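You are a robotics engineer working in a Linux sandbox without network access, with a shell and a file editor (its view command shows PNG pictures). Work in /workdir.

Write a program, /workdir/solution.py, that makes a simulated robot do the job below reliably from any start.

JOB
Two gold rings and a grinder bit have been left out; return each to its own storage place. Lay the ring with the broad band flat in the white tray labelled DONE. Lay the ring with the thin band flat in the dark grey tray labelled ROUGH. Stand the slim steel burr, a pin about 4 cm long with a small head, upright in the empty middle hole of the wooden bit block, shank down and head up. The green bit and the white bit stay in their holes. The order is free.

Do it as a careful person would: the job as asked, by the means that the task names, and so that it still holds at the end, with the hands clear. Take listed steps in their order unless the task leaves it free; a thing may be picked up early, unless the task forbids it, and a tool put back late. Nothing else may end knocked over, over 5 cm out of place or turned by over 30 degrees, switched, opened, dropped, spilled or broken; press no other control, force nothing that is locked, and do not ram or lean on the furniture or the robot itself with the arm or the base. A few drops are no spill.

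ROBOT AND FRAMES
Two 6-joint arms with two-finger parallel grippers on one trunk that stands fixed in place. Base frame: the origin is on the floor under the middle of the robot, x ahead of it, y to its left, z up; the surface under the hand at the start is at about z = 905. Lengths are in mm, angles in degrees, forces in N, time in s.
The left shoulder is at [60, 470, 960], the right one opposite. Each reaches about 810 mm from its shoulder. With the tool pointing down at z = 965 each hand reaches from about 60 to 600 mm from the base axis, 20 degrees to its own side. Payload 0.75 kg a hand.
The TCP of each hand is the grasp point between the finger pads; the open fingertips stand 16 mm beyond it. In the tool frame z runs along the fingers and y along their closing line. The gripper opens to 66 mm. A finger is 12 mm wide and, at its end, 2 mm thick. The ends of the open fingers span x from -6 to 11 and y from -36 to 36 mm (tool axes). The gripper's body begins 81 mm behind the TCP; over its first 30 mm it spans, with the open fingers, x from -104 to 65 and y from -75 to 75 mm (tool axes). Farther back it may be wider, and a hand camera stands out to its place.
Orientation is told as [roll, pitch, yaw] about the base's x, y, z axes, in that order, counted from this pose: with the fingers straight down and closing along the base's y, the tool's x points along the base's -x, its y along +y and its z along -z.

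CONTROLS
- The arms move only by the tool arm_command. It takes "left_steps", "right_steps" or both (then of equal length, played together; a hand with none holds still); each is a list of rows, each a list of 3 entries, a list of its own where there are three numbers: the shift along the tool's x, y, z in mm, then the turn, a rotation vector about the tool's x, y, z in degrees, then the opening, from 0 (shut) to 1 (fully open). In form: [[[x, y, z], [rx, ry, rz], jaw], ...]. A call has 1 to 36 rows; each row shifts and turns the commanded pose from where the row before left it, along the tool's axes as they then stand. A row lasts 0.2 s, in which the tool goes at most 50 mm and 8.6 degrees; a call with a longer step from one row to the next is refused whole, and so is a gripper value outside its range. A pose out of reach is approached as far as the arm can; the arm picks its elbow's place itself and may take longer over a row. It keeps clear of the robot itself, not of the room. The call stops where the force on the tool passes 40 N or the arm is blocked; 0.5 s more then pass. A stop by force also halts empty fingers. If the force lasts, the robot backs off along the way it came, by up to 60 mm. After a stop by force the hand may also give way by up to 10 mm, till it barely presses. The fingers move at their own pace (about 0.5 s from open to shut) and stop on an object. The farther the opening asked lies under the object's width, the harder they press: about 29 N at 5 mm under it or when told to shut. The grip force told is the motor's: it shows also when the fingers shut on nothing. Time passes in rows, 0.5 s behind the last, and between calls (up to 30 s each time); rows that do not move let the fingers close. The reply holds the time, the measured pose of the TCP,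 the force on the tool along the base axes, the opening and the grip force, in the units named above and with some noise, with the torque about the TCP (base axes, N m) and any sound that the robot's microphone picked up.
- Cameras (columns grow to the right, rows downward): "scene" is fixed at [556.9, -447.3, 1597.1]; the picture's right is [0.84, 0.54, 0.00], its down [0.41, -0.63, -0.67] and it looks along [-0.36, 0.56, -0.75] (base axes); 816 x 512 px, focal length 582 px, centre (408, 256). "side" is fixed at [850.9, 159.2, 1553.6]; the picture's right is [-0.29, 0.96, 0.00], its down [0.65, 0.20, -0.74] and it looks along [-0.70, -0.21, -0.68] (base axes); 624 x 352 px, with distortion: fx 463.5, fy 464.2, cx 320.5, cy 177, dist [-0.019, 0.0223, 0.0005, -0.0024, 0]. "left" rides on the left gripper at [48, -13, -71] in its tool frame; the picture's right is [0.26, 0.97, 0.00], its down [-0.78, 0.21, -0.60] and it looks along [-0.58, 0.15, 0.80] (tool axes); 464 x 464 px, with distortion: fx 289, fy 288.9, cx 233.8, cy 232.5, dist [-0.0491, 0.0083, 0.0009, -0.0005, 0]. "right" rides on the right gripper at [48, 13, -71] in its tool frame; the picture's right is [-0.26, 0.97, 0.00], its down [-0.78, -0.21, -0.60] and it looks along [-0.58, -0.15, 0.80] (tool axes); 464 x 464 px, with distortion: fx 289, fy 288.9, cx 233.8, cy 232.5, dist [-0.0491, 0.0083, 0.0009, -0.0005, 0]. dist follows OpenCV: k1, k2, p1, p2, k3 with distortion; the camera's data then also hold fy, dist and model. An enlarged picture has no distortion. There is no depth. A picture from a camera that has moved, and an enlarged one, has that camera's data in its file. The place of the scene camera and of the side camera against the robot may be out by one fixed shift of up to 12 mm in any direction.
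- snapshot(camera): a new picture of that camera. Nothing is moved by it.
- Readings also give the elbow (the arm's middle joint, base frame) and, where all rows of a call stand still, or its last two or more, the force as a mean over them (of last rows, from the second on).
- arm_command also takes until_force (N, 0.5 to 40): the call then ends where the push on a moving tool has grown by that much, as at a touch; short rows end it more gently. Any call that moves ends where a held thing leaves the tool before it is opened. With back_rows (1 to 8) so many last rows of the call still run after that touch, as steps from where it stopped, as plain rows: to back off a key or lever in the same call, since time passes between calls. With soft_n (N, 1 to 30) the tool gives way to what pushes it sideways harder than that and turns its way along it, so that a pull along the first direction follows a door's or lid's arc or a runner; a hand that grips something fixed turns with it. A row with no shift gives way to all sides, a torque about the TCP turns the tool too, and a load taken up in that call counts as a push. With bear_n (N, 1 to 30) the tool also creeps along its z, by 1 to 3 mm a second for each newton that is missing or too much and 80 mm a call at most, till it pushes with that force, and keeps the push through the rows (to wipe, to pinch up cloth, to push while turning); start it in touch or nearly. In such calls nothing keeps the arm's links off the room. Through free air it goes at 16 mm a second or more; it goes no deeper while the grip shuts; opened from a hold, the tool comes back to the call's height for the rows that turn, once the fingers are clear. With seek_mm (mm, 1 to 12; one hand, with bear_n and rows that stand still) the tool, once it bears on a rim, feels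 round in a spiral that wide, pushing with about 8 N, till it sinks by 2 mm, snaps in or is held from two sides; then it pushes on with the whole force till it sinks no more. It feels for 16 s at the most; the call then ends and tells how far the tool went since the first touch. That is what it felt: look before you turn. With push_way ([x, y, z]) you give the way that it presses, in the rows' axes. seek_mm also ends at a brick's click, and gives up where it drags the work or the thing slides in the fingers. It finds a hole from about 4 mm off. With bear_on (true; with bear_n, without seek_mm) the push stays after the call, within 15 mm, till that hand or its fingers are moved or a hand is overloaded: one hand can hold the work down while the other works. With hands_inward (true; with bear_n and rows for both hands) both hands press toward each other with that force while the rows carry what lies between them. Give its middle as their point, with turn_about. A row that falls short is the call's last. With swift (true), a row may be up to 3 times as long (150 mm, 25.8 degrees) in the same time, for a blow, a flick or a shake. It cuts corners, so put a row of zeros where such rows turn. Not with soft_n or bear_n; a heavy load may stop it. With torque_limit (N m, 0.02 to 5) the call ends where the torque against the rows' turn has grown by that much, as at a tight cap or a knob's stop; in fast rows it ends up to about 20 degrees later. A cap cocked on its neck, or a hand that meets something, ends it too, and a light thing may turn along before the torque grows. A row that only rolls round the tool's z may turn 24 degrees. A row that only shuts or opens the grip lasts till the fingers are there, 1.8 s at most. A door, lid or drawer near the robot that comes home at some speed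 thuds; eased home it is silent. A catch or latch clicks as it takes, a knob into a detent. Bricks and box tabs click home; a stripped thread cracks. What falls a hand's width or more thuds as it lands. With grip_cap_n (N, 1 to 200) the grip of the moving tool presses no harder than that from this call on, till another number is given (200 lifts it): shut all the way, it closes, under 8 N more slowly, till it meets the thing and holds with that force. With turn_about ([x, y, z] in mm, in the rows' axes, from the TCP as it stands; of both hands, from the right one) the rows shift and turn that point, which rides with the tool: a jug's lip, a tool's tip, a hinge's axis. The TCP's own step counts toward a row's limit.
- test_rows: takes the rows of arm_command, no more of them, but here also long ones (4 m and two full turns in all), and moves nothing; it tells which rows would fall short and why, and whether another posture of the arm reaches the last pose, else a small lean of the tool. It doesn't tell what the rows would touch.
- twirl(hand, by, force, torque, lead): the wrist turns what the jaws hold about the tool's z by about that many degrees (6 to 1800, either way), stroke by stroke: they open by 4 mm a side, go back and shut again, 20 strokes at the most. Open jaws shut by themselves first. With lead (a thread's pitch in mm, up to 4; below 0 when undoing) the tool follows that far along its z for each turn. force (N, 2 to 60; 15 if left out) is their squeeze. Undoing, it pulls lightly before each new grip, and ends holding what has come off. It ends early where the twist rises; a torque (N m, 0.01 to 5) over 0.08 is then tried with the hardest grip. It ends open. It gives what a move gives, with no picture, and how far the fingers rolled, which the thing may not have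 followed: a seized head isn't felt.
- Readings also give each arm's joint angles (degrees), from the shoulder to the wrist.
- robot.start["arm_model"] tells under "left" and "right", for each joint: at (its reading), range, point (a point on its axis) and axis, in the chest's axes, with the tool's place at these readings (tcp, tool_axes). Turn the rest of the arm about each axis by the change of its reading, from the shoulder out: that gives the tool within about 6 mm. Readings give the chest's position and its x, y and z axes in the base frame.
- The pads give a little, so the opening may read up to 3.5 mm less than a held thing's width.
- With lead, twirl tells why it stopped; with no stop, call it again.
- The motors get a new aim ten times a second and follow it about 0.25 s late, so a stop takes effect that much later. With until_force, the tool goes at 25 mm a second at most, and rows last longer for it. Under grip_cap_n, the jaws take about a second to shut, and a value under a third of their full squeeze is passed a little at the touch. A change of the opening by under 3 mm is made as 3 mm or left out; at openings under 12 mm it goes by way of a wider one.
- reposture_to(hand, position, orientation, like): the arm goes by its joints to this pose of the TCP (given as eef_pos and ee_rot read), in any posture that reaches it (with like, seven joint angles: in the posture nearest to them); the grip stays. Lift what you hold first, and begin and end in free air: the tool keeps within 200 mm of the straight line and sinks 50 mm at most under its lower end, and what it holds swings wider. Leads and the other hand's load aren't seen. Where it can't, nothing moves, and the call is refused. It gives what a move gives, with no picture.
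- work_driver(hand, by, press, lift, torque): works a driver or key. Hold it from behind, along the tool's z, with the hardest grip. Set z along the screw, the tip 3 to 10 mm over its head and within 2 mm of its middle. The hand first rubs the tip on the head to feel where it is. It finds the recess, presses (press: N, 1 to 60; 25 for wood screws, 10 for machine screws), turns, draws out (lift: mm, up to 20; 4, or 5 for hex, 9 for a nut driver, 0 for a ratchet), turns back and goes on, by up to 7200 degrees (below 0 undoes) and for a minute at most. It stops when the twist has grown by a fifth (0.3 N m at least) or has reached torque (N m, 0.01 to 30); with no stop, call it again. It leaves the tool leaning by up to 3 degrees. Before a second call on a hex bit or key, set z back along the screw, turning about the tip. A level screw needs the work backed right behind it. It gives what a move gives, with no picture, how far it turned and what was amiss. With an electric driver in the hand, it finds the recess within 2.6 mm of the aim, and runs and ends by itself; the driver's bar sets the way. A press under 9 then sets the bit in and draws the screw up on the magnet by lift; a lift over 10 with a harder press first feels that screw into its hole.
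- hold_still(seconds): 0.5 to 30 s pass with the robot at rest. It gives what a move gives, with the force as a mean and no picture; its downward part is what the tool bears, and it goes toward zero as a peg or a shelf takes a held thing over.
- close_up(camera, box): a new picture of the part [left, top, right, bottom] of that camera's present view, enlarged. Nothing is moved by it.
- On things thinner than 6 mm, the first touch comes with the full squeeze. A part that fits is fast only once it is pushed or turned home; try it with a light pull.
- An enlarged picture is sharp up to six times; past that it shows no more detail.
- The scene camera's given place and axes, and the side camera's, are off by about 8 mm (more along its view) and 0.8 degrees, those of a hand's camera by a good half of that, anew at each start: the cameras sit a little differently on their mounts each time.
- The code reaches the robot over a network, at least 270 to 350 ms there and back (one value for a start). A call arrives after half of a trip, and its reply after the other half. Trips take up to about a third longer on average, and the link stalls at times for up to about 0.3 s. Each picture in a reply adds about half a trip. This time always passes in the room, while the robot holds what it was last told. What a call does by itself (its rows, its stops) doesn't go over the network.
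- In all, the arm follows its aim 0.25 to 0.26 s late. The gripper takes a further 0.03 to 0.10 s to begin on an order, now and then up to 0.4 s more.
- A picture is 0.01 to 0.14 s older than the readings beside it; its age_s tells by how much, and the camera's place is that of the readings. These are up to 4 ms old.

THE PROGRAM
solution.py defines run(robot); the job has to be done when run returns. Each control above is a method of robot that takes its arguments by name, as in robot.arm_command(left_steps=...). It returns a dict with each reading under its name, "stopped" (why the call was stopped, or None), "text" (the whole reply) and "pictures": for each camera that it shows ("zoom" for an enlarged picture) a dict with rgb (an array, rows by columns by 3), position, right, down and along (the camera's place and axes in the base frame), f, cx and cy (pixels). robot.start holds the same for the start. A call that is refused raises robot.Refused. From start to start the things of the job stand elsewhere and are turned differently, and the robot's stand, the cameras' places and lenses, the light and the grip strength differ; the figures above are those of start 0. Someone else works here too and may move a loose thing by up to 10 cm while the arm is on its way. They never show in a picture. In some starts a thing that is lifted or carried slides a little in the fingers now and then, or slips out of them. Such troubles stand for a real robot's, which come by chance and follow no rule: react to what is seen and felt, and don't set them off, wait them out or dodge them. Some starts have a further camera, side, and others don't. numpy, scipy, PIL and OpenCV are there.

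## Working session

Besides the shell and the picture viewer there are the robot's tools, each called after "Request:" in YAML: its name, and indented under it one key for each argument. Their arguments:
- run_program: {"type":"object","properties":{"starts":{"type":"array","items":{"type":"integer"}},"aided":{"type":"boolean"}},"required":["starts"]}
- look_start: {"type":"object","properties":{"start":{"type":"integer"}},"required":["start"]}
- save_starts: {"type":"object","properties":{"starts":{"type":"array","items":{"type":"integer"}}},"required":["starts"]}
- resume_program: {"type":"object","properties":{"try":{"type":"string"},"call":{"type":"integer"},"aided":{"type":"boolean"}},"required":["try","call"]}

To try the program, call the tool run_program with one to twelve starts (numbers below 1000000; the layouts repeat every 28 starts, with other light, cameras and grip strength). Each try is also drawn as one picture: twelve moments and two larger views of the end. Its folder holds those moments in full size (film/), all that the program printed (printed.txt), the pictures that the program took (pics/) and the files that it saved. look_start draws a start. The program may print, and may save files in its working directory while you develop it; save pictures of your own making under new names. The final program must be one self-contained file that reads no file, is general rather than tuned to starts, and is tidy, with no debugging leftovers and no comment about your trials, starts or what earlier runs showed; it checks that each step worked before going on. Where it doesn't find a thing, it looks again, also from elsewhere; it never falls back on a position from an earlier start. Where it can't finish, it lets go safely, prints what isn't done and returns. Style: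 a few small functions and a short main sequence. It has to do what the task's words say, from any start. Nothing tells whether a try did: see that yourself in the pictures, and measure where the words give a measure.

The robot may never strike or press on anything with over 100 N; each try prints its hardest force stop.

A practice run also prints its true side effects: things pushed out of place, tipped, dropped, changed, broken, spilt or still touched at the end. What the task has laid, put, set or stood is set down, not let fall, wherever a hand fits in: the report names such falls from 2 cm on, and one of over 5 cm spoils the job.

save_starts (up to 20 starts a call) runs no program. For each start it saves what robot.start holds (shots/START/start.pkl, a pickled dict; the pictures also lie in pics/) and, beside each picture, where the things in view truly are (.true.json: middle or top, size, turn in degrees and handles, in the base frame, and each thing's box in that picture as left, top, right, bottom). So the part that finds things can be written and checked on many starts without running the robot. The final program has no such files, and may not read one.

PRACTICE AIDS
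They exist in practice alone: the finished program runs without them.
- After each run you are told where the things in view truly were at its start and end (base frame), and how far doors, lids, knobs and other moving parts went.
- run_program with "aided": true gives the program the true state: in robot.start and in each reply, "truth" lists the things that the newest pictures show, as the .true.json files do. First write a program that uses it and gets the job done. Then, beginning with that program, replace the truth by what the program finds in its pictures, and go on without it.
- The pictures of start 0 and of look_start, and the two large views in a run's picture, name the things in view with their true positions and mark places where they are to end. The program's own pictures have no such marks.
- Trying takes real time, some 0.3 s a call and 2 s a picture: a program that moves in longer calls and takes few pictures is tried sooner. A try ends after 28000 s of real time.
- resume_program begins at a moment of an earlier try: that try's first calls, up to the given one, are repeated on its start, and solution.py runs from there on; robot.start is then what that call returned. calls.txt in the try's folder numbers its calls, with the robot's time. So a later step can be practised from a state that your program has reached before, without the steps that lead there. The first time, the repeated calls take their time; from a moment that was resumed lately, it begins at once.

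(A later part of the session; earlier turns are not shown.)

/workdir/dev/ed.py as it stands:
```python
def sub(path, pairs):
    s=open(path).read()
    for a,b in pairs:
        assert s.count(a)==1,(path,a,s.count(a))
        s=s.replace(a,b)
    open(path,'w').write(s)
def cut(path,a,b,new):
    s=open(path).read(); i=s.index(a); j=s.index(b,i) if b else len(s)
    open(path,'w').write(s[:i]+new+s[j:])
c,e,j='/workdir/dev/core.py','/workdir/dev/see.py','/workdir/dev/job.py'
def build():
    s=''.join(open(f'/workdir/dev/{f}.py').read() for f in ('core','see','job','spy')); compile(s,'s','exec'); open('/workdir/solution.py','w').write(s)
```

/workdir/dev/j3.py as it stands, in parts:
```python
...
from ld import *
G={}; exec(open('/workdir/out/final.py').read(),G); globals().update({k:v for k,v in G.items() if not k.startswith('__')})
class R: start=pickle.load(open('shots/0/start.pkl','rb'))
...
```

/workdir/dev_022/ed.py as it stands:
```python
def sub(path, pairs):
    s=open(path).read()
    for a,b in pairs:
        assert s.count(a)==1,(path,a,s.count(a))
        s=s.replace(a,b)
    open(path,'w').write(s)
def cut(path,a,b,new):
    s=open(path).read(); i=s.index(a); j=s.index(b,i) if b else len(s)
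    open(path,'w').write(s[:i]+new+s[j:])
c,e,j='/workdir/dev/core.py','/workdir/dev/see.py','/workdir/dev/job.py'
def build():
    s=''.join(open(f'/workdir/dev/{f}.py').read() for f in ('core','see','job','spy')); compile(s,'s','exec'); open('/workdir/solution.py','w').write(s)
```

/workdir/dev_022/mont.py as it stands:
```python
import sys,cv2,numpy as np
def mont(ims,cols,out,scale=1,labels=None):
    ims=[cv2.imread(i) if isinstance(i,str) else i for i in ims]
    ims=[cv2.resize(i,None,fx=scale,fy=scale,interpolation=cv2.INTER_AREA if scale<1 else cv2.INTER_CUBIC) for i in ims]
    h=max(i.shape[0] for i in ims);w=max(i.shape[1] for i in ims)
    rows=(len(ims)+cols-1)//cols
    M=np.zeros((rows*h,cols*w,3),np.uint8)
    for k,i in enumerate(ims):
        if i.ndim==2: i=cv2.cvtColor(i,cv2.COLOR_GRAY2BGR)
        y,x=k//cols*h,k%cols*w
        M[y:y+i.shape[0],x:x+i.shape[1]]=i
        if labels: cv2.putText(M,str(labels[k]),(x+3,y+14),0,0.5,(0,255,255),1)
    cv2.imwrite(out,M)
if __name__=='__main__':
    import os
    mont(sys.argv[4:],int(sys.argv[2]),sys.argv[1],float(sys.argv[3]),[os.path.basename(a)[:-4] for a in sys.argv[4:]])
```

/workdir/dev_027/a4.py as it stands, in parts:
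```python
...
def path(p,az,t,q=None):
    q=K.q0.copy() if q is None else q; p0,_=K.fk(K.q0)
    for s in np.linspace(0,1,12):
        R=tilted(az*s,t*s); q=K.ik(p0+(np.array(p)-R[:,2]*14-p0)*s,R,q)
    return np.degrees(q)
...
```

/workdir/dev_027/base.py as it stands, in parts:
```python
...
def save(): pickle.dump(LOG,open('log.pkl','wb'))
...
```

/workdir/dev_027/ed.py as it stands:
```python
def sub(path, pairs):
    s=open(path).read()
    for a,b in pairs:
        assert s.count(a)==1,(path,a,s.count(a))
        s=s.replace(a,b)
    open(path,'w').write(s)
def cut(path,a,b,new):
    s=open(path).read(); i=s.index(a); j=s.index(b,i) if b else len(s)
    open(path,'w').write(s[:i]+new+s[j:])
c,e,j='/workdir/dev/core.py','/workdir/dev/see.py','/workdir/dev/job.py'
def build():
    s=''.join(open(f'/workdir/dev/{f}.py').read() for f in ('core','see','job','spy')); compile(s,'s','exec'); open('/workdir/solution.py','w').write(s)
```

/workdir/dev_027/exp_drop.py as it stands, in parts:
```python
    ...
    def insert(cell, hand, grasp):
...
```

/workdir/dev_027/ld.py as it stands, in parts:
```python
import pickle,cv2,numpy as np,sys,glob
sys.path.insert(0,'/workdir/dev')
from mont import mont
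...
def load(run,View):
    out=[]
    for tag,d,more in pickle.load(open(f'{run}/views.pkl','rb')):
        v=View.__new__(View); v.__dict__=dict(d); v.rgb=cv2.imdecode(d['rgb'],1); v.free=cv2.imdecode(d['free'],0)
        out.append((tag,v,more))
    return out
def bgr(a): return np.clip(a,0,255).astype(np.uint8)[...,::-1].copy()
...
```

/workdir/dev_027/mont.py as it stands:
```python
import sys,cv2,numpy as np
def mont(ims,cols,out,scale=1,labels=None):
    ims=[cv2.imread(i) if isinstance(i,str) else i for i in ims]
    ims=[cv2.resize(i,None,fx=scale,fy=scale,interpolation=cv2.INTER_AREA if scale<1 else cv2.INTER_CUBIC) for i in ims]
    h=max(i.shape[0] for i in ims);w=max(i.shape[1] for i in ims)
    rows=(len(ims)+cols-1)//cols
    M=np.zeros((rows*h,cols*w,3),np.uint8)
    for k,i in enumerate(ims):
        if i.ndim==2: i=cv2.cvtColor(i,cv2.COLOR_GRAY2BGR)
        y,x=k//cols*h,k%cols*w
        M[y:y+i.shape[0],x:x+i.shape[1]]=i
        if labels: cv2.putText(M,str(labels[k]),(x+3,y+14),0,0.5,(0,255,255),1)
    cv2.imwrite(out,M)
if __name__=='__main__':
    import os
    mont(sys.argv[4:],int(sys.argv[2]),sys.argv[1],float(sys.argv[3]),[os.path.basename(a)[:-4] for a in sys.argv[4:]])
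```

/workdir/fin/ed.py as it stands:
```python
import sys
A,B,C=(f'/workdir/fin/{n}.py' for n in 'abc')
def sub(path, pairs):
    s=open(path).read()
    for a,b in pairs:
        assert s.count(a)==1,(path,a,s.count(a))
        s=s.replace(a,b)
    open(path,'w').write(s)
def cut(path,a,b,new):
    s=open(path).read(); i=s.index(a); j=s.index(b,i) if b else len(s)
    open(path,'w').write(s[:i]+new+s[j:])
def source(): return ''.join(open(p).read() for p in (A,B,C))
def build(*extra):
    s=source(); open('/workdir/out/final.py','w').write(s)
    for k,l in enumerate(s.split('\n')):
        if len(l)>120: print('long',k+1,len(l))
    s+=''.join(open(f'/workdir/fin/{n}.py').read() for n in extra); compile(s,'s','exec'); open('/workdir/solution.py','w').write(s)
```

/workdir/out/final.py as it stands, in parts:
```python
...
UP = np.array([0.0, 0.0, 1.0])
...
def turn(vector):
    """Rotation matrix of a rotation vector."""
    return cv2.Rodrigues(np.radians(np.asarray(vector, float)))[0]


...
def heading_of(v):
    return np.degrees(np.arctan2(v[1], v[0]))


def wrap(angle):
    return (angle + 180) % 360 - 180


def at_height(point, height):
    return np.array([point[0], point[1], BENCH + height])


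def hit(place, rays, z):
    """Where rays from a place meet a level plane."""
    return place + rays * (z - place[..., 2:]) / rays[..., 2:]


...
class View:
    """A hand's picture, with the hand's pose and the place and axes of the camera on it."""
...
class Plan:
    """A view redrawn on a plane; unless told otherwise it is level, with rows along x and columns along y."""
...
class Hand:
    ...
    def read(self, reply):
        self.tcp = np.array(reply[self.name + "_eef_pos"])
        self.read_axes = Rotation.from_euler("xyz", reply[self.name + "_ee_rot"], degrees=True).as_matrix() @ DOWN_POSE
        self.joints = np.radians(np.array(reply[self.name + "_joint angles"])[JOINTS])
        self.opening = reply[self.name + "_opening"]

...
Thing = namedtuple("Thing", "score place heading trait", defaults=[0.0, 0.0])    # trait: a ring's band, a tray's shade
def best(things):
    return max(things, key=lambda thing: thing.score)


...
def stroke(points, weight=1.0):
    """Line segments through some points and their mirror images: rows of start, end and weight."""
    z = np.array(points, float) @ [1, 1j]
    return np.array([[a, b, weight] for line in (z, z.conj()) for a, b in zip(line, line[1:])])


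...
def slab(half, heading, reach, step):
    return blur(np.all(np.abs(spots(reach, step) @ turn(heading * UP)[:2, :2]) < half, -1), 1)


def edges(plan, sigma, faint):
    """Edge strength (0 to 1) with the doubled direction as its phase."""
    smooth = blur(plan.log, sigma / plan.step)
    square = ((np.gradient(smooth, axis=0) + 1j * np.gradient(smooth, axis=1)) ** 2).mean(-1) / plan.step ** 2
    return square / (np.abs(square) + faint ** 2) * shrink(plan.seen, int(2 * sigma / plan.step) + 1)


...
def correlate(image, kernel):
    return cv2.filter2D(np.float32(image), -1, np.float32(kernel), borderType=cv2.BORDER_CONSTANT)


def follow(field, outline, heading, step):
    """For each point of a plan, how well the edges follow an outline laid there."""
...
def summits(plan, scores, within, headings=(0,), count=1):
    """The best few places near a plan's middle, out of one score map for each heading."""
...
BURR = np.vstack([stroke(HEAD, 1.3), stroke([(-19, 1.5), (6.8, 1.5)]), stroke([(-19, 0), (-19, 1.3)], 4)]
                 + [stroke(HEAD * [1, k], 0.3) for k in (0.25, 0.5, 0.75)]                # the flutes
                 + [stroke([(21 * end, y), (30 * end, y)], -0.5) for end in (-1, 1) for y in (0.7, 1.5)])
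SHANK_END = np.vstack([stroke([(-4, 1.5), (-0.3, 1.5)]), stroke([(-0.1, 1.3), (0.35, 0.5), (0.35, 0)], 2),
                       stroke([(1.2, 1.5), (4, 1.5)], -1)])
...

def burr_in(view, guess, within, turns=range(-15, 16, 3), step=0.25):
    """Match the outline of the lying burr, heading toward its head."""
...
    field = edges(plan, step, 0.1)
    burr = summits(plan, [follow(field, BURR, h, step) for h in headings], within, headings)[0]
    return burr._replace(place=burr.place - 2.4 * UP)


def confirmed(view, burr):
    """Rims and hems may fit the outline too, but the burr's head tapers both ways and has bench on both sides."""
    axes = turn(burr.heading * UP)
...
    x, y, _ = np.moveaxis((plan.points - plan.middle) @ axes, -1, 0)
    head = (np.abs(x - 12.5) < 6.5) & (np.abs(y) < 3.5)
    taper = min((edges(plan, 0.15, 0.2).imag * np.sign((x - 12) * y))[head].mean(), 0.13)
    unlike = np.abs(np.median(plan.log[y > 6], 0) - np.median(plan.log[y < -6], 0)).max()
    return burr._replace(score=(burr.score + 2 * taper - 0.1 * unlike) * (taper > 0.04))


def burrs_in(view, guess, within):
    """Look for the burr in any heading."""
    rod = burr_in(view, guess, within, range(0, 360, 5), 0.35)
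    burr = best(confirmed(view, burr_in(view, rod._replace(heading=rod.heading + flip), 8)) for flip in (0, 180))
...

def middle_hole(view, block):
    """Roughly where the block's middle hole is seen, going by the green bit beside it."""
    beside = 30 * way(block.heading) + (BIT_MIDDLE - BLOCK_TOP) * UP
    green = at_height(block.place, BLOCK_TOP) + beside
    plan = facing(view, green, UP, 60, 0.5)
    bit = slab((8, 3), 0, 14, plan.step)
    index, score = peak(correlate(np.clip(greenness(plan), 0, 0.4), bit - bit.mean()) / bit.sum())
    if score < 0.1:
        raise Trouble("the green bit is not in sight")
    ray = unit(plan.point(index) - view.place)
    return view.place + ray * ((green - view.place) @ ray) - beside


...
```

View /workdir/out/m1.png

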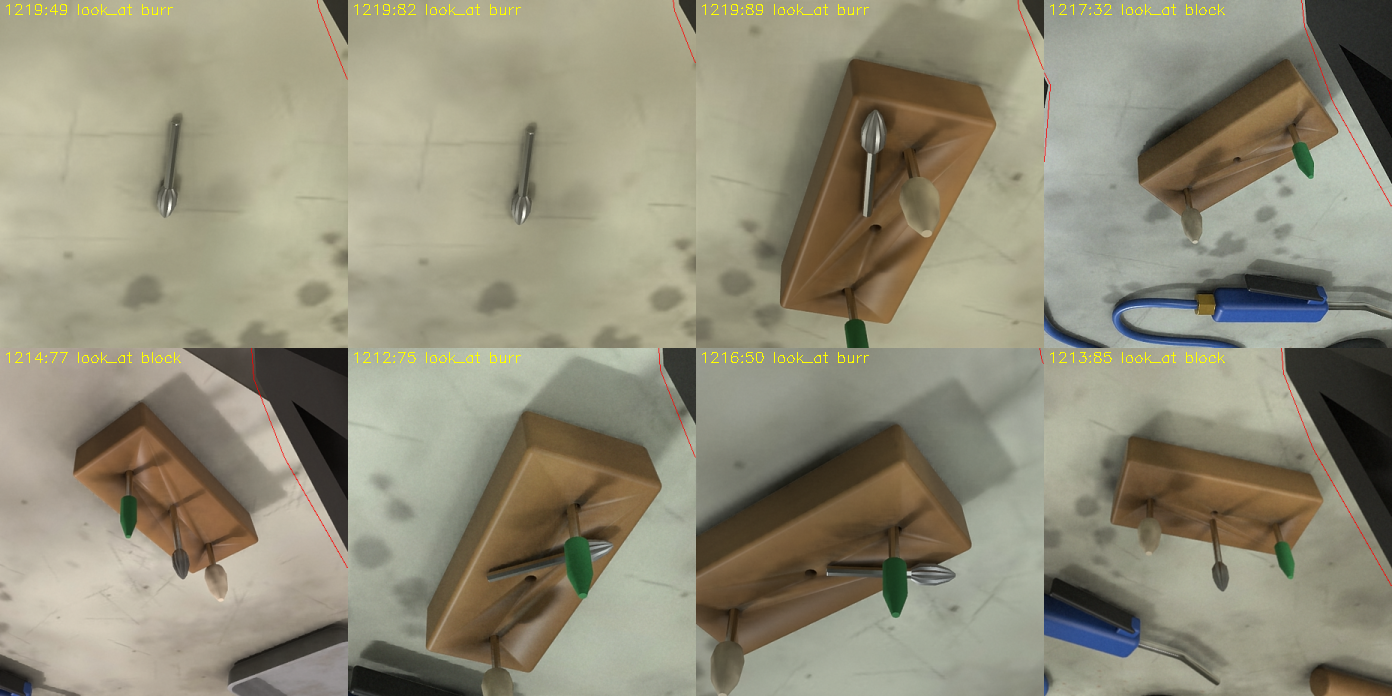

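```bash
cd /workdir; cat > dev/j4.py <<'E'
import sys; sys.path.insert(0,'/workdir/dev')
from ld import *
G={}; exec(open('/workdir/out/final.py').read(),G); globals().update({k:v for k,v in G.items() if not k.startswith('__')})
def parts(view, burr):
    axes = turn(burr.heading * UP)
    plan = Plan(view, burr.place + 2.4 * UP, (25, 10), 0.15, axes.T[:2])
    x, y, _ = np.moveaxis((plan.points - plan.middle) @ axes, -1, 0)
    head = (np.abs(x - 12.5) < 6.5) & (np.abs(y) < 3.5)
    taper = (edges(plan, 0.15, 0.2).imag * np.sign((x - 12) * y))[head].mean()
    unlike = np.abs(np.median(plan.log[y > 6], 0) - np.median(plan.log[y < -6], 0)).max()
    return burr.score,taper,unlike,plan
ims=[];lab=[]
for r,ks in (('029_start1219',[49,68,82]),('028_start1207',None),('028_start1208',None),('028_start1204',None),('028_start1201',None)):
    L=load('runs/'+r,View)
    ks=ks or [k for k,(t,v,m) in enumerate(L) if t=='look_at' and m['name']=='burr'][-1:]
    for k in ks:
        t,v,m=L[k]; g=Thing(*m['guess'])
        rod = burr_in(v, g, 30, range(0, 360, 5), 0.35)
        for flip in (0,180):
            b=burr_in(v, rod._replace(heading=rod.heading + flip), 8); s,ta,un,plan=parts(v,b)
            print(r,k,flip,b.place[:2],round(wrap(b.heading-heading_of(b.place-v.place))),f'{s:.2f} {ta:.3f} {un:.2f}')
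            if ta>0.02:
                im=bgr(plan.rgb).copy()
                for a,c,w in BURR:
                    if w.real>0.5: cv2.line(im,(int((a.imag+10)/.15),int((a.real+25)/.15)),(int((c.imag+10)/.15),int((c.real+25)/.15)),(0,0,255),1)
                ims.append(np.hstack([bgr(plan.rgb),im])); lab.append(f'{r[-4:]}:{k} {s:.2f} {ta:.2f}')
mont(ims,4,'out/m1.png',1.3,lab)
E
python3 dev/j4.py
```

```text
029_start1219 49 0 [ 392.03 -361.82] -15 0.59 0.047 0.12
029_start1219 49 180 [ 393.99 -361.82] 165 0.57 0.017 0.11
029_start1219 68 0 [ 391.44 -362.24] -16 0.58 0.023 0.11
029_start1219 68 180 [ 395.75 -362.29] 168 0.58 -0.002 0.12
029_start1219 82 0 [ 392.11 -361.93] -14 0.60 0.049 0.10
029_start1219 82 180 [ 393.74 -362.04] 166 0.58 0.029 0.10
028_start1207 53 0 [318.53 -81.34] 28 0.54 0.039 0.07
028_start1207 53 180 [318.42 -81.92] -151 0.53 0.095 0.06
028_start1208 54 0 [ 378.24 -299.21] -21 0.59 0.075 0.13
028_start1208 54 180 [ 377.11 -301.33] 156 0.56 0.017 0.10
028_start1204 53 0 [ 338.36 -100.97] 31 0.54 0.035 0.04
028_start1204 53 180 [ 339.99 -100.36] -148 0.55 0.114 0.07
028_start1201 51 0 [ 341.86 -164.18] -62 0.70 0.151 0.05
028_start1201 51 180 [ 338.59 -165.33] 112 0.59 0.040 0.00
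```

View /workdir/out/m1.png

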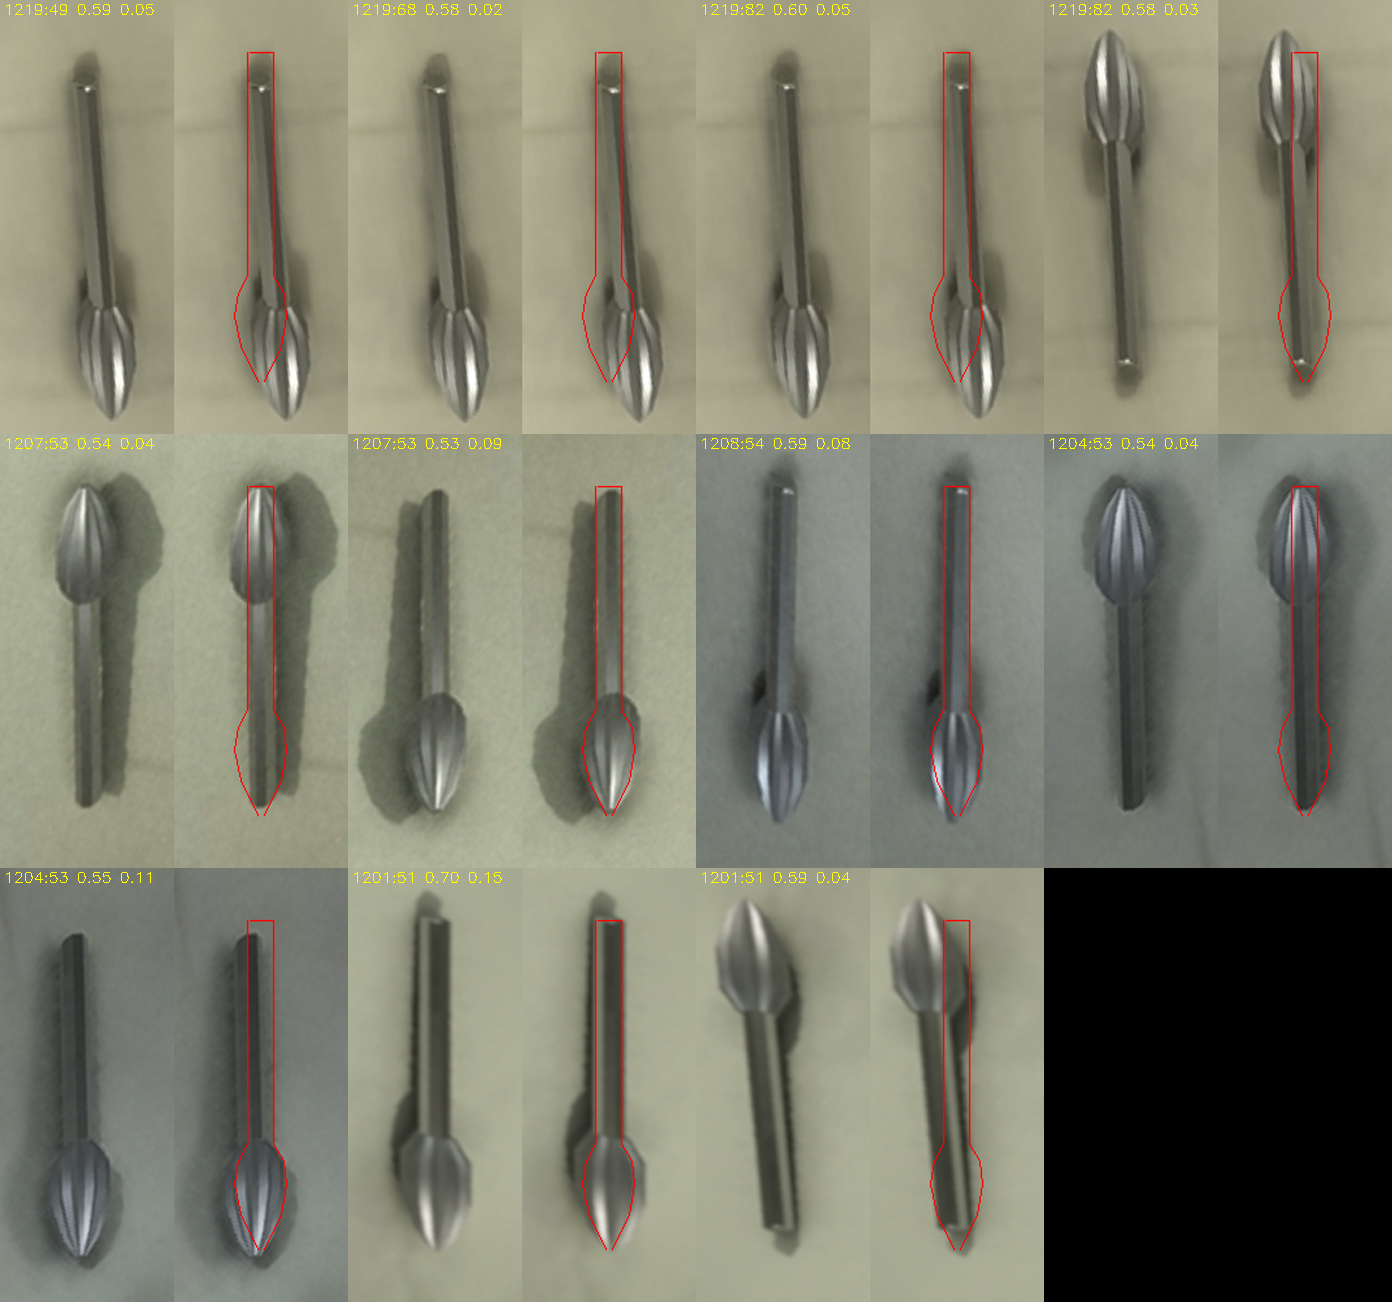

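```bash
cd /workdir; ls -lt dev/*.py | head -12; cat dev/mkset.py | head -40; cat dev/i12.py | head -40
```

```text
-rw-r--r-- 1 agent agent  1660 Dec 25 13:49 dev/j4.py
-rw-r--r-- 1 agent agent   660 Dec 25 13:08 dev/j3.py
-rw-r--r-- 1 agent agent  1239 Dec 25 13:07 dev/j2.py
-rw-r--r-- 1 agent agent   940 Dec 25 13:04 dev/j1.py
-rw-r--r-- 1 agent agent   812 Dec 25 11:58 dev/i14.py
-rw-r--r-- 1 agent agent   626 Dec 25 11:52 dev/i13.py
-rw-r--r-- 1 agent agent   843 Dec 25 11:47 dev/i12.py
-rw-r--r-- 1 agent agent 12531 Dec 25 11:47 dev/see.py
-rw-r--r-- 1 agent agent  1863 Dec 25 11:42 dev/i11.py
-rw-r--r-- 1 agent agent  2729 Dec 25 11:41 dev/i10.py
-rw-r--r-- 1 agent agent  1317 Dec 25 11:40 dev/i9.py
-rw-r--r-- 1 agent agent   538 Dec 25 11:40 dev/i8.py
import sys,time; sys.path.insert(0,'/workdir/dev')
from ld import *
exec(open('dev/core.py').read()+open('dev/see.py').read()); say=lambda *a:None
S=[]
for r in sorted(glob.glob('runs/02[3-7]*')):
    try: L=load(r,View)
    except Exception: continue
    for k,(t,v,m) in enumerate(L):
        if t=='close' and m['name']=='burr':
            g=Thing(*m['guess']); old=burrs_in(v,g.place,30); tb=m['truth'].get('steel burr bit')
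            near=tb is not None and np.linalg.norm((g.place-tb['centre'])[:2])<40
            if any(np.linalg.norm(g.place-s['g'])<4 and s['r']==r and bool(s['old'])==bool(old) and s['near']==near for s in S): continue
            S.append(dict(r=r,k=k,v=v.__dict__,g=g.place,old=[tuple(o) for o in old],near=near,true=m.get('true')))
pickle.dump(S,open('out/burrset.pkl','wb')); print(len(S),sum(bool(s['old']) for s in S),sum(s['near'] and not s['old'] for s in S))
import sys,time; sys.path.insert(0,'/workdir/dev')
from ld import *
exec(open('dev/core.py').read()+open('dev/see.py').read().replace('burr.score > 0.68','1')); say=lambda *a:None
from multiprocessing import Pool
cv2.setNumThreads(1)
S=pickle.load(open('out/burrset.pkl','rb'))
good=({i for i,s in enumerate(S) if s['old']}|{275,354,358,387,135,303,274,287})-{305,259,111}
def one(s):
    v=View.__new__(View); v.__dict__=s['v']; return tuple(burrs_in(v,s['g'],30)[0])
if __name__=='__main__':
    with Pool(2) as p: R=p.map(one,S)
    print('P',sorted((round(float(R[i][0]),2),i) for i in good)[:8]); print('N',sorted(((round(float(r[0]),2),i,S[i]['near']) for i,r in enumerate(R) if i not in good),reverse=True)[:8])
    print('turned',[(i,R[i][2],S[i]['old'][0][2]) for i in good if S[i]['old'] and abs(wrap(R[i][2]-S[i]['old'][0][2]))>5])
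```

```bash
cd /workdir; cat > dev/j5.py <<'E'
import sys; sys.path.insert(0,'/workdir/dev')
from ld import *
G={}; exec(open('/workdir/out/final.py').read(),G); globals().update({k:v for k,v in G.items() if not k.startswith('__')})
S=pickle.load(open('out/burrset.pkl','rb'))
good=({i for i,s in enumerate(S) if s['old']}|{275,354,358,387,135,303,274,287})-{305,259,111}
T=[dict(n=f"{s['r'][5:]}:{s['k']}",v=s['v'],g=at_height(s['g'],0),lab=int(i in good),near=s['near']) for i,s in enumerate(S)]
SG=[]
for r in sorted(glob.glob('runs/02[89]*')):
    log=open(r+'/log.txt').read(); looks={int(k) for k in re.findall(r"LOOK burr .*'\] (\d+) ",log)}; seen=[]
    for k,(t,v,m) in enumerate(load(r,View)):
        if m.get('name')!='burr': continue
        g=Thing(*m['guess']); tb=m['truth'].get('steel burr bit')
        if t=='sight': SG.append(dict(n=f'{r[5:]}:{k}',v=v.__dict__,g=tuple(g))); continue
        c=np.array(tb['centre']) if tb else (np.array([568,-82,907.]) if r.endswith('1200') and k>60 else None)
        d=99 if c is None else np.abs(hit(v.place,c-v.place,907.)-g.place)[:2].max()
        lab=int(k in looks or (d<24 and c[2]<910)); near=d<50
        if any(np.linalg.norm(g.place-p)<12 and l==(lab,near) for p,l in seen): continue
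        seen.append((g.place,(lab,near))); T.append(dict(n=f'{r[5:]}:{k}',v=v.__dict__,g=g.place,lab=lab,near=near))
for t in T+SG: t['v']={k:x for k,x in t['v'].items()}
pickle.dump((T,SG),open('out/burrset2.pkl','wb')); print(len(T),sum(t['lab'] for t in T),sum(t['near'] and not t['lab'] for t in T),len(SG))
E
python3 dev/j5.py; free -g | head -2; ls -la out/burrset2.pkl
```

```text
707 172 33 174
               total        used        free      shared  buff/cache   available
Mem:               3           0           1           0           1           3
-rw-r--r-- 1 agent agent 759308561 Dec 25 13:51 out/burrset2.pkl
```

```bash
cd /workdir; python3 - <<'E'
import pickle,cv2
T,SG=pickle.load(open('out/burrset2.pkl','rb'))
for t in T+SG:
    t['v']=dict(t['v'],rgb=cv2.imencode('.png',t['v']['rgb'])[1],free=cv2.imencode('.png',t['v']['free'])[1])
pickle.dump((T,SG),open('out/burrset2.pkl','wb'))
E
cat > dev/bset.py <<'E'
import sys; sys.path.insert(0,'/workdir/dev')
from ld import *
G={}; exec(open('/workdir/out/final.py').read(),G); globals().update({k:v for k,v in G.items() if not k.startswith('__')})
cv2.setNumThreads(1)
T,SG=pickle.load(open('/workdir/out/burrset2.pkl','rb'))
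def V(t):
    v=View.__new__(View); d=t['v']; v.__dict__=dict(d,rgb=cv2.imdecode(d['rgb'],1),free=cv2.imdecode(d['free'],0)); return v
E
cat > dev/j6.py <<'E'
from bset import *
from multiprocessing import Pool
TAPER=np.vstack([stroke([(12+s*r,y),(12+s*(r-1),y+1)]) for s in (-1,1) for r in range(1,7) for y in (0.3,1.3,2.3)])
def joint(view, guess, within, turns=range(-15, 16, 3), step=0.25):
    plan, headings = Plan(view, guess.place + 2.4 * UP, within + 24, step), guess.heading + np.array(turns)
    field = edges(plan, step, 0.1)
    burr = summits(plan, [follow(field, BURR, h, step)+W*follow(field,TAPER,h,step) for h in headings], within, headings)[0]
    return burr._replace(place=burr.place - 2.4 * UP)
W=1.5
def parts(view, burr):
    axes = turn(burr.heading * UP)
    plan = Plan(view, burr.place + 2.4 * UP, (25, 10), 0.15, axes.T[:2])
    x, y, _ = np.moveaxis((plan.points - plan.middle) @ axes, -1, 0)
    head = (np.abs(x - 12.5) < 6.5) & (np.abs(y) < 3.5)
    taper = (edges(plan, 0.15, 0.2).imag * np.sign((x - 12) * y))[head].mean()
    unlike = np.abs(np.median(plan.log[y > 6], 0) - np.median(plan.log[y < -6], 0)).max()
    p=Plan(view, burr.place + 2.4 * UP, 34, 0.25); f=edges(p,0.25,0.1); c=len(f)//2
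    return burr.score,follow(f,BURR,burr.heading,0.25)[c,c],follow(f,TAPER,burr.heading,0.25)[c,c],taper,unlike,*burr.place[:2],burr.heading
def one(t):
    v=V(t); g=Thing(0,t['g'])
    rod = joint(v, g, 30, range(0, 360, 6), 0.35)
    return [parts(v,joint(v, rod._replace(heading=rod.heading + flip), 8)) for flip in (0,180)]
if __name__=='__main__':
    with Pool(2) as p: R=np.array(p.map(one,T,8))
    np.save('out/r6.npy',R)
E
time python3 dev/j6.py
```

```text
Still running in the background as job /tmp/bash_jobs.1000/b9649378af3b (pid 9670).
```

```bash
cd /workdir; cat > dev/j7.py <<'E'
from bset import *
R=np.load('out/r6.npy'); lab=np.array([t['lab'] for t in T])>0; near=np.array([t['near'] for t in T])
def show(name,f,n=7):
    s=f(*np.moveaxis(R[...,:5],-1,0)).max(1)
    P=sorted((round(s[i],2),i) for i in np.where(lab)[0])[:n]; N=sorted(((round(s[i],2),i) for i in np.where(~lab&~near)[0]),reverse=True)[:n]
    print(name,'\n P',[(float(a),int(b)) for a,b in P],'\n N',[(float(a),int(b)) for a,b in N], '\n near',[(float(round(s[i],2)),int(i)) for i in np.where(~lab&near)[0] if s[i]>N[0][0]])
show('joint',lambda j,o,t,t2,u:j)
show('joint-u',lambda j,o,t,t2,u:j-0.1*u)
show('old form',lambda j,o,t,t2,u:(o+2*np.minimum(t2,.13)-0.1*u)*(t2>.04))
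show('o+t',lambda j,o,t,t2,u:(o+1.5*np.minimum(t,.15)-0.1*u))
print(np.percentile(R[lab][np.arange(lab.sum()),R[lab][...,0].argmax(1)][:,:5],[0,5,50,95,100],axis=0))
print(np.percentile(R[~lab&~near].reshape(-1,8)[:,:5],[0,5,50,95,99,100],axis=0))
E
python3 dev/j7.py
```

```text
joint 
 P [(0.68, 464), (0.74, 270), (0.75, 693), (0.76, 603), (0.78, 466), (0.78, 681), (0.79, 475)] 
 N [(1.0, 125), (0.97, 497), (0.95, 505), (0.95, 162), (0.91, 609), (0.91, 248), (0.89, 217)] 
 near []
joint-u 
 P [(0.67, 464), (0.74, 270), (0.74, 693), (0.75, 603), (0.76, 466), (0.78, 681), (0.79, 1)] 
 N [(0.97, 125), (0.92, 505), (0.91, 497), (0.88, 609), (0.88, 217), (0.88, 162), (0.87, 334)] 
 near []
old form 
 P [(0.66, 464), (0.72, 603), (0.72, 693), (0.74, 1), (0.75, 270), (0.75, 466), (0.77, 681)] 
 N [(0.71, 122), (0.69, 248), (0.66, 363), (0.64, 549), (0.64, 355), (0.64, 155), (0.63, 661)] 
 near [(0.73, 312)]
o+t 
 P [(0.68, 464), (0.71, 681), (0.71, 693), (0.72, 603), (0.73, 270), (0.74, 686), (0.75, 466)] 
 N [(0.7, 657), (0.69, 363), (0.67, 355), (0.67, 122), (0.66, 155), (0.66, 12), (0.65, 644)] 
 near []
[[0.68 0.5  0.1  0.05 0.  ]
 [0.81 0.57 0.13 0.09 0.01]
 [0.92 0.66 0.17 0.14 0.07]
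 [1.   0.72 0.21 0.16 0.15]
 [1.04 0.74 0.23 0.18 0.33]]
[[ 0.02 -0.05 -0.02 -0.03  0.01]
 [ 0.25  0.1   0.    0.    0.06]
 [ 0.49  0.29  0.11  0.06  0.61]
 [ 0.7   0.5   0.29  0.18  1.81]
 [ 0.86  0.57  0.38  0.24  2.44]
 [ 1.    0.73  0.47  0.35  2.62]]
```

```bash
cd /workdir; cat > dev/j8.py <<'E'
from bset import *
R=np.load('out/r6.npy'); f=lambda j,o,t,t2,u:(o+2*np.minimum(t2,.13)-0.1*u)*(t2>.04)
s=f(*np.moveaxis(R[...,:5],-1,0)); ims=[];lab=[]
for i in eval(sys.argv[1]):
    r=R[i,s[i].argmax()]; axes=turn(r[7]*UP)
    plan = Plan(V(T[i]), at_height(r[5:7],2.4), (28, 12), 0.15, axes.T[:2])
    ims.append(bgr(plan.rgb)); lab.append(f'{i} {s[i].max():.2f}'); print(i,T[i]['n'],r[:5])
mont(ims,9,'out/m1.png',1.0,lab)
E
python3 dev/j8.py "[464,603,693,1,270,466,681,686,475,122,248,363,549,355,155,661,657,12,644,312,125,497,505,162,609,217,334]"
```

```text
464 028_start1207:53 [0.68 0.5  0.13 0.09 0.07]
603 029_start1215:127 [0.76 0.56 0.11 0.08 0.07]
693 029_start1219:49 [0.75 0.5  0.17 0.12 0.1 ]
1 023_start123456:21 [0.8  0.65 0.1  0.05 0.08]
270 027_start1115:21 [0.74 0.51 0.16 0.12 0.06]
466 028_start1208:54 [0.78 0.6  0.11 0.08 0.13]
681 029_start1218:68 [0.78 0.51 0.13 0.13 0.02]
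686 029_start1218:93 [0.85 0.53 0.21 0.14 0.18]
475 029_start1212:61 [0.79 0.53 0.19 0.13 0.02]
122 027_start1100:130 [0.8  0.46 0.23 0.13 0.13]
248 027_start1112:88 [0.91 0.48 0.28 0.18 0.51]
363 027_start1121:51 [0.72 0.51 0.14 0.09 0.33]
549 029_start1213:139 [0.64 0.44 0.13 0.11 0.26]
355 027_start1121:23 [0.67 0.45 0.15 0.1  0.08]
155 027_start1103:109 [0.67 0.5  0.11 0.07 0.12]
661 029_start1216:124 [0.83 0.39 0.29 0.19 0.18]
657 029_start1216:118 [0.67 0.61 0.03 0.02 0.18]
12 023_start42:35 [0.7  0.55 0.12 0.05 0.73]
644 029_start1216:83 [0.69 0.49 0.13 0.07 0.38]
312 027_start1118:47 [0.82 0.53 0.2  0.14 0.53]
125 027_start1100:133 [1.   0.31 0.47 0.34 0.27]
497 029_start1212:116 [0.97 0.25 0.47 0.35 0.62]
505 029_start1212:147 [0.95 0.31 0.41 0.34 0.25]
162 027_start1103:137 [0.95 0.34 0.42 0.27 0.7 ]
609 029_start1215:135 [0.91 0.35 0.38 0.27 0.31]
217 027_start1109:109 [0.89 0.29 0.38 0.22 0.04]
334 027_start1118:115 [0.88 0.27 0.39 0.24 0.07]
```

View /workdir/out/m1.png

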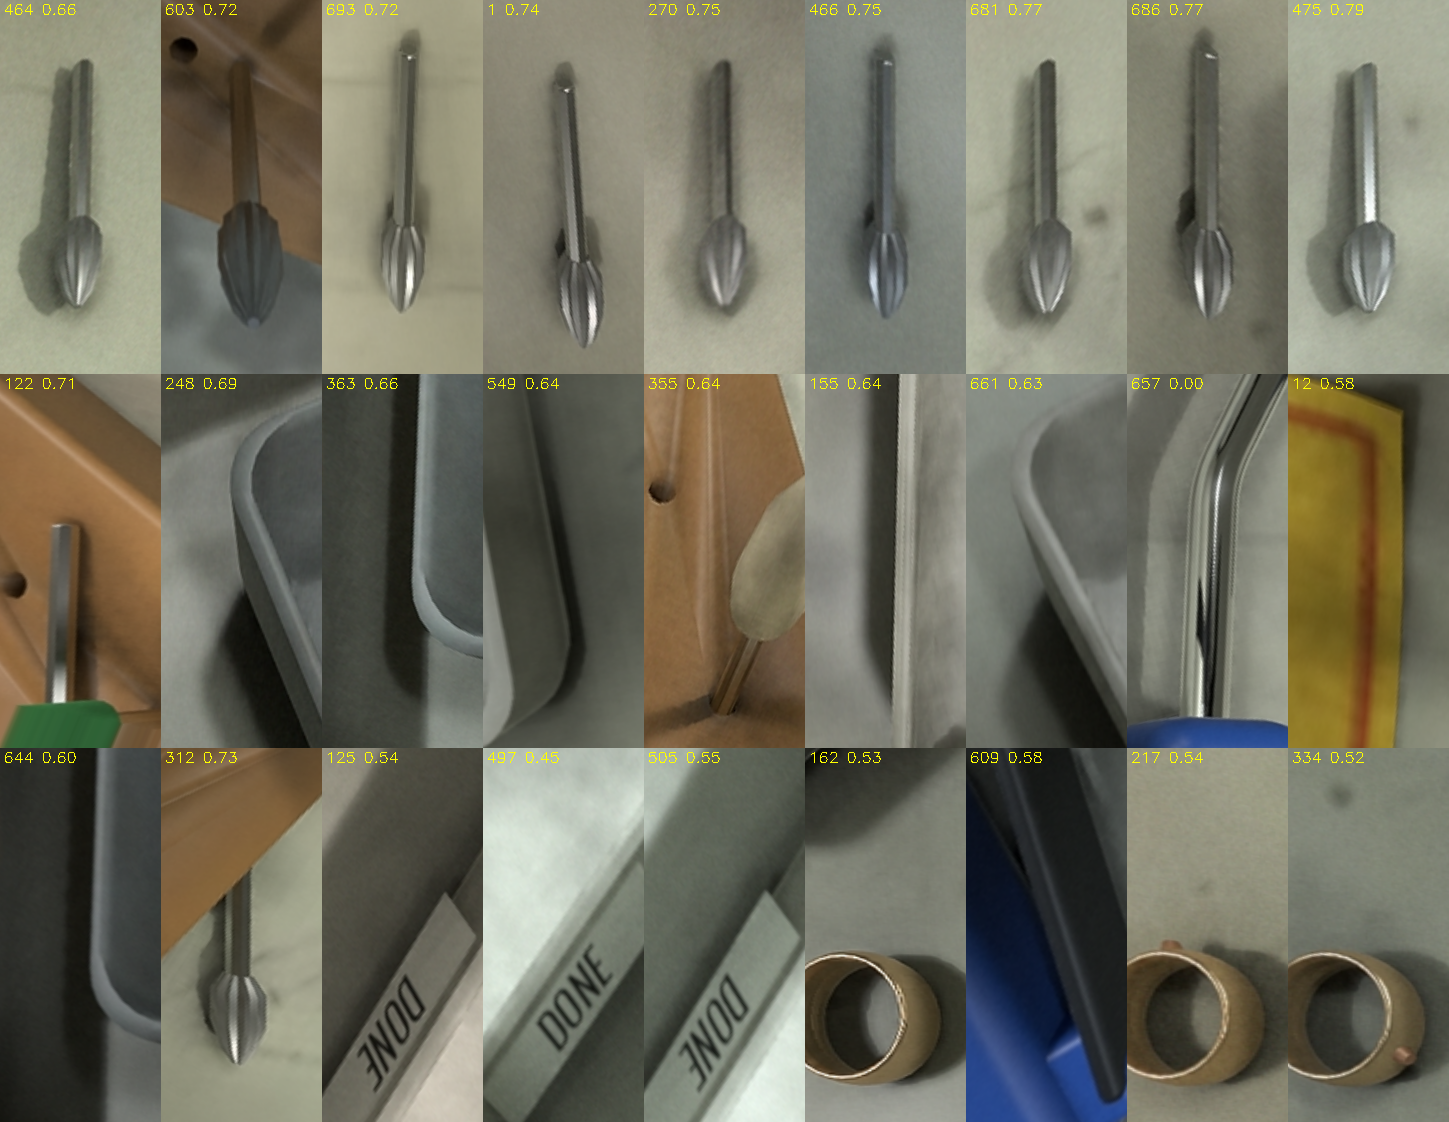

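```bash
cd /workdir; cat > dev/j9.py <<'E'
from bset import *
from multiprocessing import Pool
R=np.load('out/r6.npy')
def feats(view,r):
    axes = turn(r[7] * UP)
    plan = Plan(view, at_height(r[5:7],2.4), (29, 11), 0.15, axes.T[:2])
    x, y, _ = np.moveaxis((plan.points - plan.middle) @ axes, -1, 0)
    head = (np.abs(x - 12.5) < 6.5) & (np.abs(y) < 3.5)
    f=edges(plan, 0.15, 0.2); t=f.imag*np.sign((x-12)*y)
    q=[t[head&(a*(x-12)>0)&(b*y>0)].mean() for a in (-1,1) for b in (-1,1)]
    frame=(np.abs(y)>7)|(np.abs(x)>24)
    busy=np.abs(edges(plan,0.3,0.1))[frame].mean()
    L=plan.log[frame]; spread=np.abs(L-np.median(L,0)).mean()
    ends=np.abs(f[(np.abs(y)<4)&(np.abs(x)>23)]).mean()
    flutes=np.abs(f[(np.abs(x-12.5)<5)&(np.abs(y)<2)]).mean()
    return [*q,busy,spread,ends,flutes]
def one(i):
    v=V(T[i]); return [feats(v,r) for r in R[i]]
if __name__=='__main__':
    with Pool(2) as p: np.save('out/r9.npy',np.array(p.map(one,range(len(T)),8)))
E
python3 dev/j9.py; cat > dev/j10.py <<'E'
from bset import *
R=np.load('out/r6.npy'); F=np.load('out/r9.npy'); lab=np.array([t['lab'] for t in T])>0; near=np.array([t['near'] for t in T]); lab[603]=0; near[[603,122]]=1
j,o,t,t2,u=np.moveaxis(R[...,:5],-1,0); q=F[...,:4]; busy,spread,ends,flutes=np.moveaxis(F[...,4:],-1,0)
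pick=(o+2*np.minimum(t2,.13)).argmax(1); ar=np.arange(len(T))
for n,x in dict(o=o,t=t,t2=t2,qmin=q.min(-1),front=q[...,2:].min(-1),busy=busy,spread=spread,ends=ends,flutes=flutes).items():
    hard=~lab&~near&((o+2*np.minimum(t2,.13)).max(1)>0.6)
    print(n,np.percentile(x[ar,pick][lab],[0,5,50,95,100]),np.percentile(x[ar,pick][hard],[0,5,50,95,100]))
def show(name,s,n=6):
    s=s.max(1)
    P=sorted((round(s[i],2),i) for i in np.where(lab)[0])[:n]; N=sorted(((round(s[i],2),i) for i in np.where(~lab&~near)[0]),reverse=True)[:n]
    print(name,'\n P',[(float(a),int(b)) for a,b in P],'\n N',[(float(a),int(b)) for a,b in N], '\n near',[(float(round(s[i],2)),int(i)) for i in np.where(~lab&near)[0] if s[i]>N[0][0]])
m=np.minimum
show('a',o+1.5*m(t,.15)-0.5*spread)
show('b',o+1.5*m(t,.15)-1*ends)
show('c',o+1.5*m(t,.15)-1*busy)
show('d',o+2*m(q.min(-1),.1))
show('e',o+1.5*m(t,.15)+m(q.min(-1),.05)-0.5*ends-0.3*spread)
show('f',o+3*m(q[...,2:].min(-1),.1)-0.3*spread)
show('g',o+m(t,.15)+2*m(q[...,2:].min(-1),.1)-0.3*spread)
E
python3 dev/j10.py
```

```text
o [0.5  0.58 0.66 0.72 0.74] [0.34 0.35 0.44 0.59 0.73]
t [0.1  0.13 0.17 0.21 0.23] [-0.01  0.    0.16  0.29  0.38]
t2 [0.05 0.1  0.14 0.16 0.18] [0.   0.01 0.11 0.19 0.27]
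qmin [-0.16 -0.05  0.06  0.1   0.16] [-0.25 -0.15 -0.05  0.07  0.15]
front [-0.16 -0.03  0.1   0.19  0.25] [-0.25 -0.12  0.    0.2   0.26]
busy [0.01 0.02 0.03 0.09 0.39] [0.14 0.16 0.23 0.3  0.41]
spread [0.02 0.02 0.05 0.16 0.39] [0.1  0.15 0.32 0.64 0.88]
ends [0.   0.   0.02 0.06 0.4 ] [0.05 0.08 0.2  0.35 0.43]
flutes [0.44 0.51 0.61 0.67 0.69] [0.17 0.22 0.4  0.66 0.81]
a 
 P [(0.66, 464), (0.67, 387), (0.68, 270), (0.69, 681), (0.7, 354), (0.7, 686)] 
 N [(0.62, 363), (0.62, 155), (0.61, 346), (0.61, 331), (0.61, 12), (0.6, 657)] 
 near [(0.64, 312), (0.62, 603)]
b 
 P [(0.5, 706), (0.57, 705), (0.66, 464), (0.69, 681), (0.7, 270), (0.7, 585)] 
 N [(0.62, 200), (0.61, 327), (0.59, 488), (0.59, 114), (0.58, 487), (0.57, 507)] 
 near [(0.64, 312), (0.63, 603)]
c 
 P [(0.45, 706), (0.49, 705), (0.63, 464), (0.63, 681), (0.64, 580), (0.68, 270)] 
 N [(0.54, 363), (0.53, 672), (0.52, 200), (0.52, 20), (0.51, 489), (0.51, 488)] 
 near [(0.62, 312), (0.58, 314), (0.59, 318)]
d 
 P [(0.43, 1), (0.44, 521), (0.46, 464), (0.47, 688), (0.48, 705), (0.51, 82)] 
 N [(0.6, 620), (0.59, 359), (0.56, 500), (0.56, 363), (0.56, 109), (0.56, 12)] 
 near [(0.72, 312), (0.7, 314), (0.63, 318)]
e 
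 P [(0.57, 706), (0.6, 705), (0.64, 464), (0.64, 681), (0.65, 270), (0.66, 1)] 
 N [(0.55, 620), (0.54, 389), (0.51, 659), (0.51, 489), (0.51, 363), (0.5, 572)] 
 near [(0.6, 122), (0.68, 312), (0.64, 314), (0.66, 318), (0.6, 603)]
f 
 P [(0.37, 705), (0.52, 706), (0.65, 680), (0.67, 184), (0.68, 275), (0.7, 176)] 
 N [(0.65, 566), (0.64, 620), (0.64, 389), (0.63, 619), (0.63, 12), (0.62, 257)] 
 near [(0.76, 312), (0.73, 314), (0.74, 318), (0.66, 401)]
g 
 P [(0.59, 705), (0.69, 706), (0.71, 1), (0.72, 521), (0.74, 174), (0.74, 176)] 
 N [(0.7, 12), (0.69, 620), (0.69, 389), (0.68, 619), (0.67, 257), (0.65, 659)] 
 near [(0.81, 312), (0.78, 314), (0.79, 318)]
```

```bash
cd /workdir/fin; python3 - <<'E'
from ed import *
cut(B,'def burr_in(','def middle_hole(','''def burr_in(view, guess, within, turns=range(-15, 16, 3), step=0.25):
    """Match the lying burr, heading toward its head: its outline, the head's taper, and the bare surface around it."""
    plan, headings = Plan(view, guess.place + 2.4 * UP, within + 29, step), guess.heading + np.array(turns)
    field = edges(plan, step, 0.1)

    def scores(heading):
        frame = slab((29, 11), heading, 31, step) - slab((24, 7), heading, 31, step)
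        taper = np.minimum(follow(field, TAPER, heading, step), 0.17)
        return follow(field, BURR, heading, step) + 1.5 * taper - 0.7 * correlate(np.abs(field), frame / frame.sum())

    burr = summits(plan, [scores(heading) for heading in headings], within, headings)[0]
    return burr._replace(place=burr.place - 2.4 * UP)


def burrs_in(view, guess, within):
    """Look for the burr in any heading."""
    rod = burr_in(view, guess, within, range(0, 360, 6), 0.35)
    burr = best(burr_in(view, rod._replace(heading=rod.heading + flip), 8) for flip in (0, 180))
    return [burr] if burr.score > 0.62 else []


''')
sub(B,[('SHANK_END = ','''TAPER = np.vstack([stroke([(12 + end * x, y), (12 + end * (x - 1), y + 1)])
                   for end in (-1, 1) for x in range(1, 7) for y in (0.3, 1.3, 2.3)])
SHANK_END = ''')])
build('spy')
E
cd ..; cp out/final.py out/new.py; cat > dev/j11.py <<'E'
from bset import *
from multiprocessing import Pool
import time
N={}; exec(open('out/new.py').read().replace('burr.score > 0.62','1'),N)
O={}; exec(open('out/final_028.py').read(),O)
R=np.load('out/r6.npy'); lab=np.array([t['lab'] for t in T])>0; near=np.array([t['near'] for t in T]); lab[603]=0; near[[603,122]]=1
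hard=(R[...,1]+1.5*np.minimum(R[...,2],.17)).max(1)>0.6
idx=np.where(lab|near|hard)[0]
def one(i):
    b=N['burrs_in'](V(T[i]),Thing(0,T[i]['g']),30)[0]; return b.score,*b.place[:2],b.heading
def two(t):
    g=Thing(*t['g']); v=V(t); g=g._replace(place=at_height(g.place,0)); w=25 if v.tcp[2]>960 else 10
    a=O['burr_in'](v,g,w); b=N['burr_in'](v,g,w)
    return a.score,b.score,*((b.place-a.place)@turn(a.heading*UP))[:2],b.heading-a.heading,w
if __name__=='__main__':
    print(len(idx),flush=True)
    with Pool(2) as p:
        Q=np.array(p.map(two,SG,4)); np.save('out/r11s.npy',Q)
        Z=np.full((len(T),4),np.nan); Z[idx]=p.map(one,idx,4); np.save('out/r11.npy',Z)
E
time python3 dev/j11.py
```

```text
280
real	7m53.081s
user	15m24.167s
sys	0m9.136s
```

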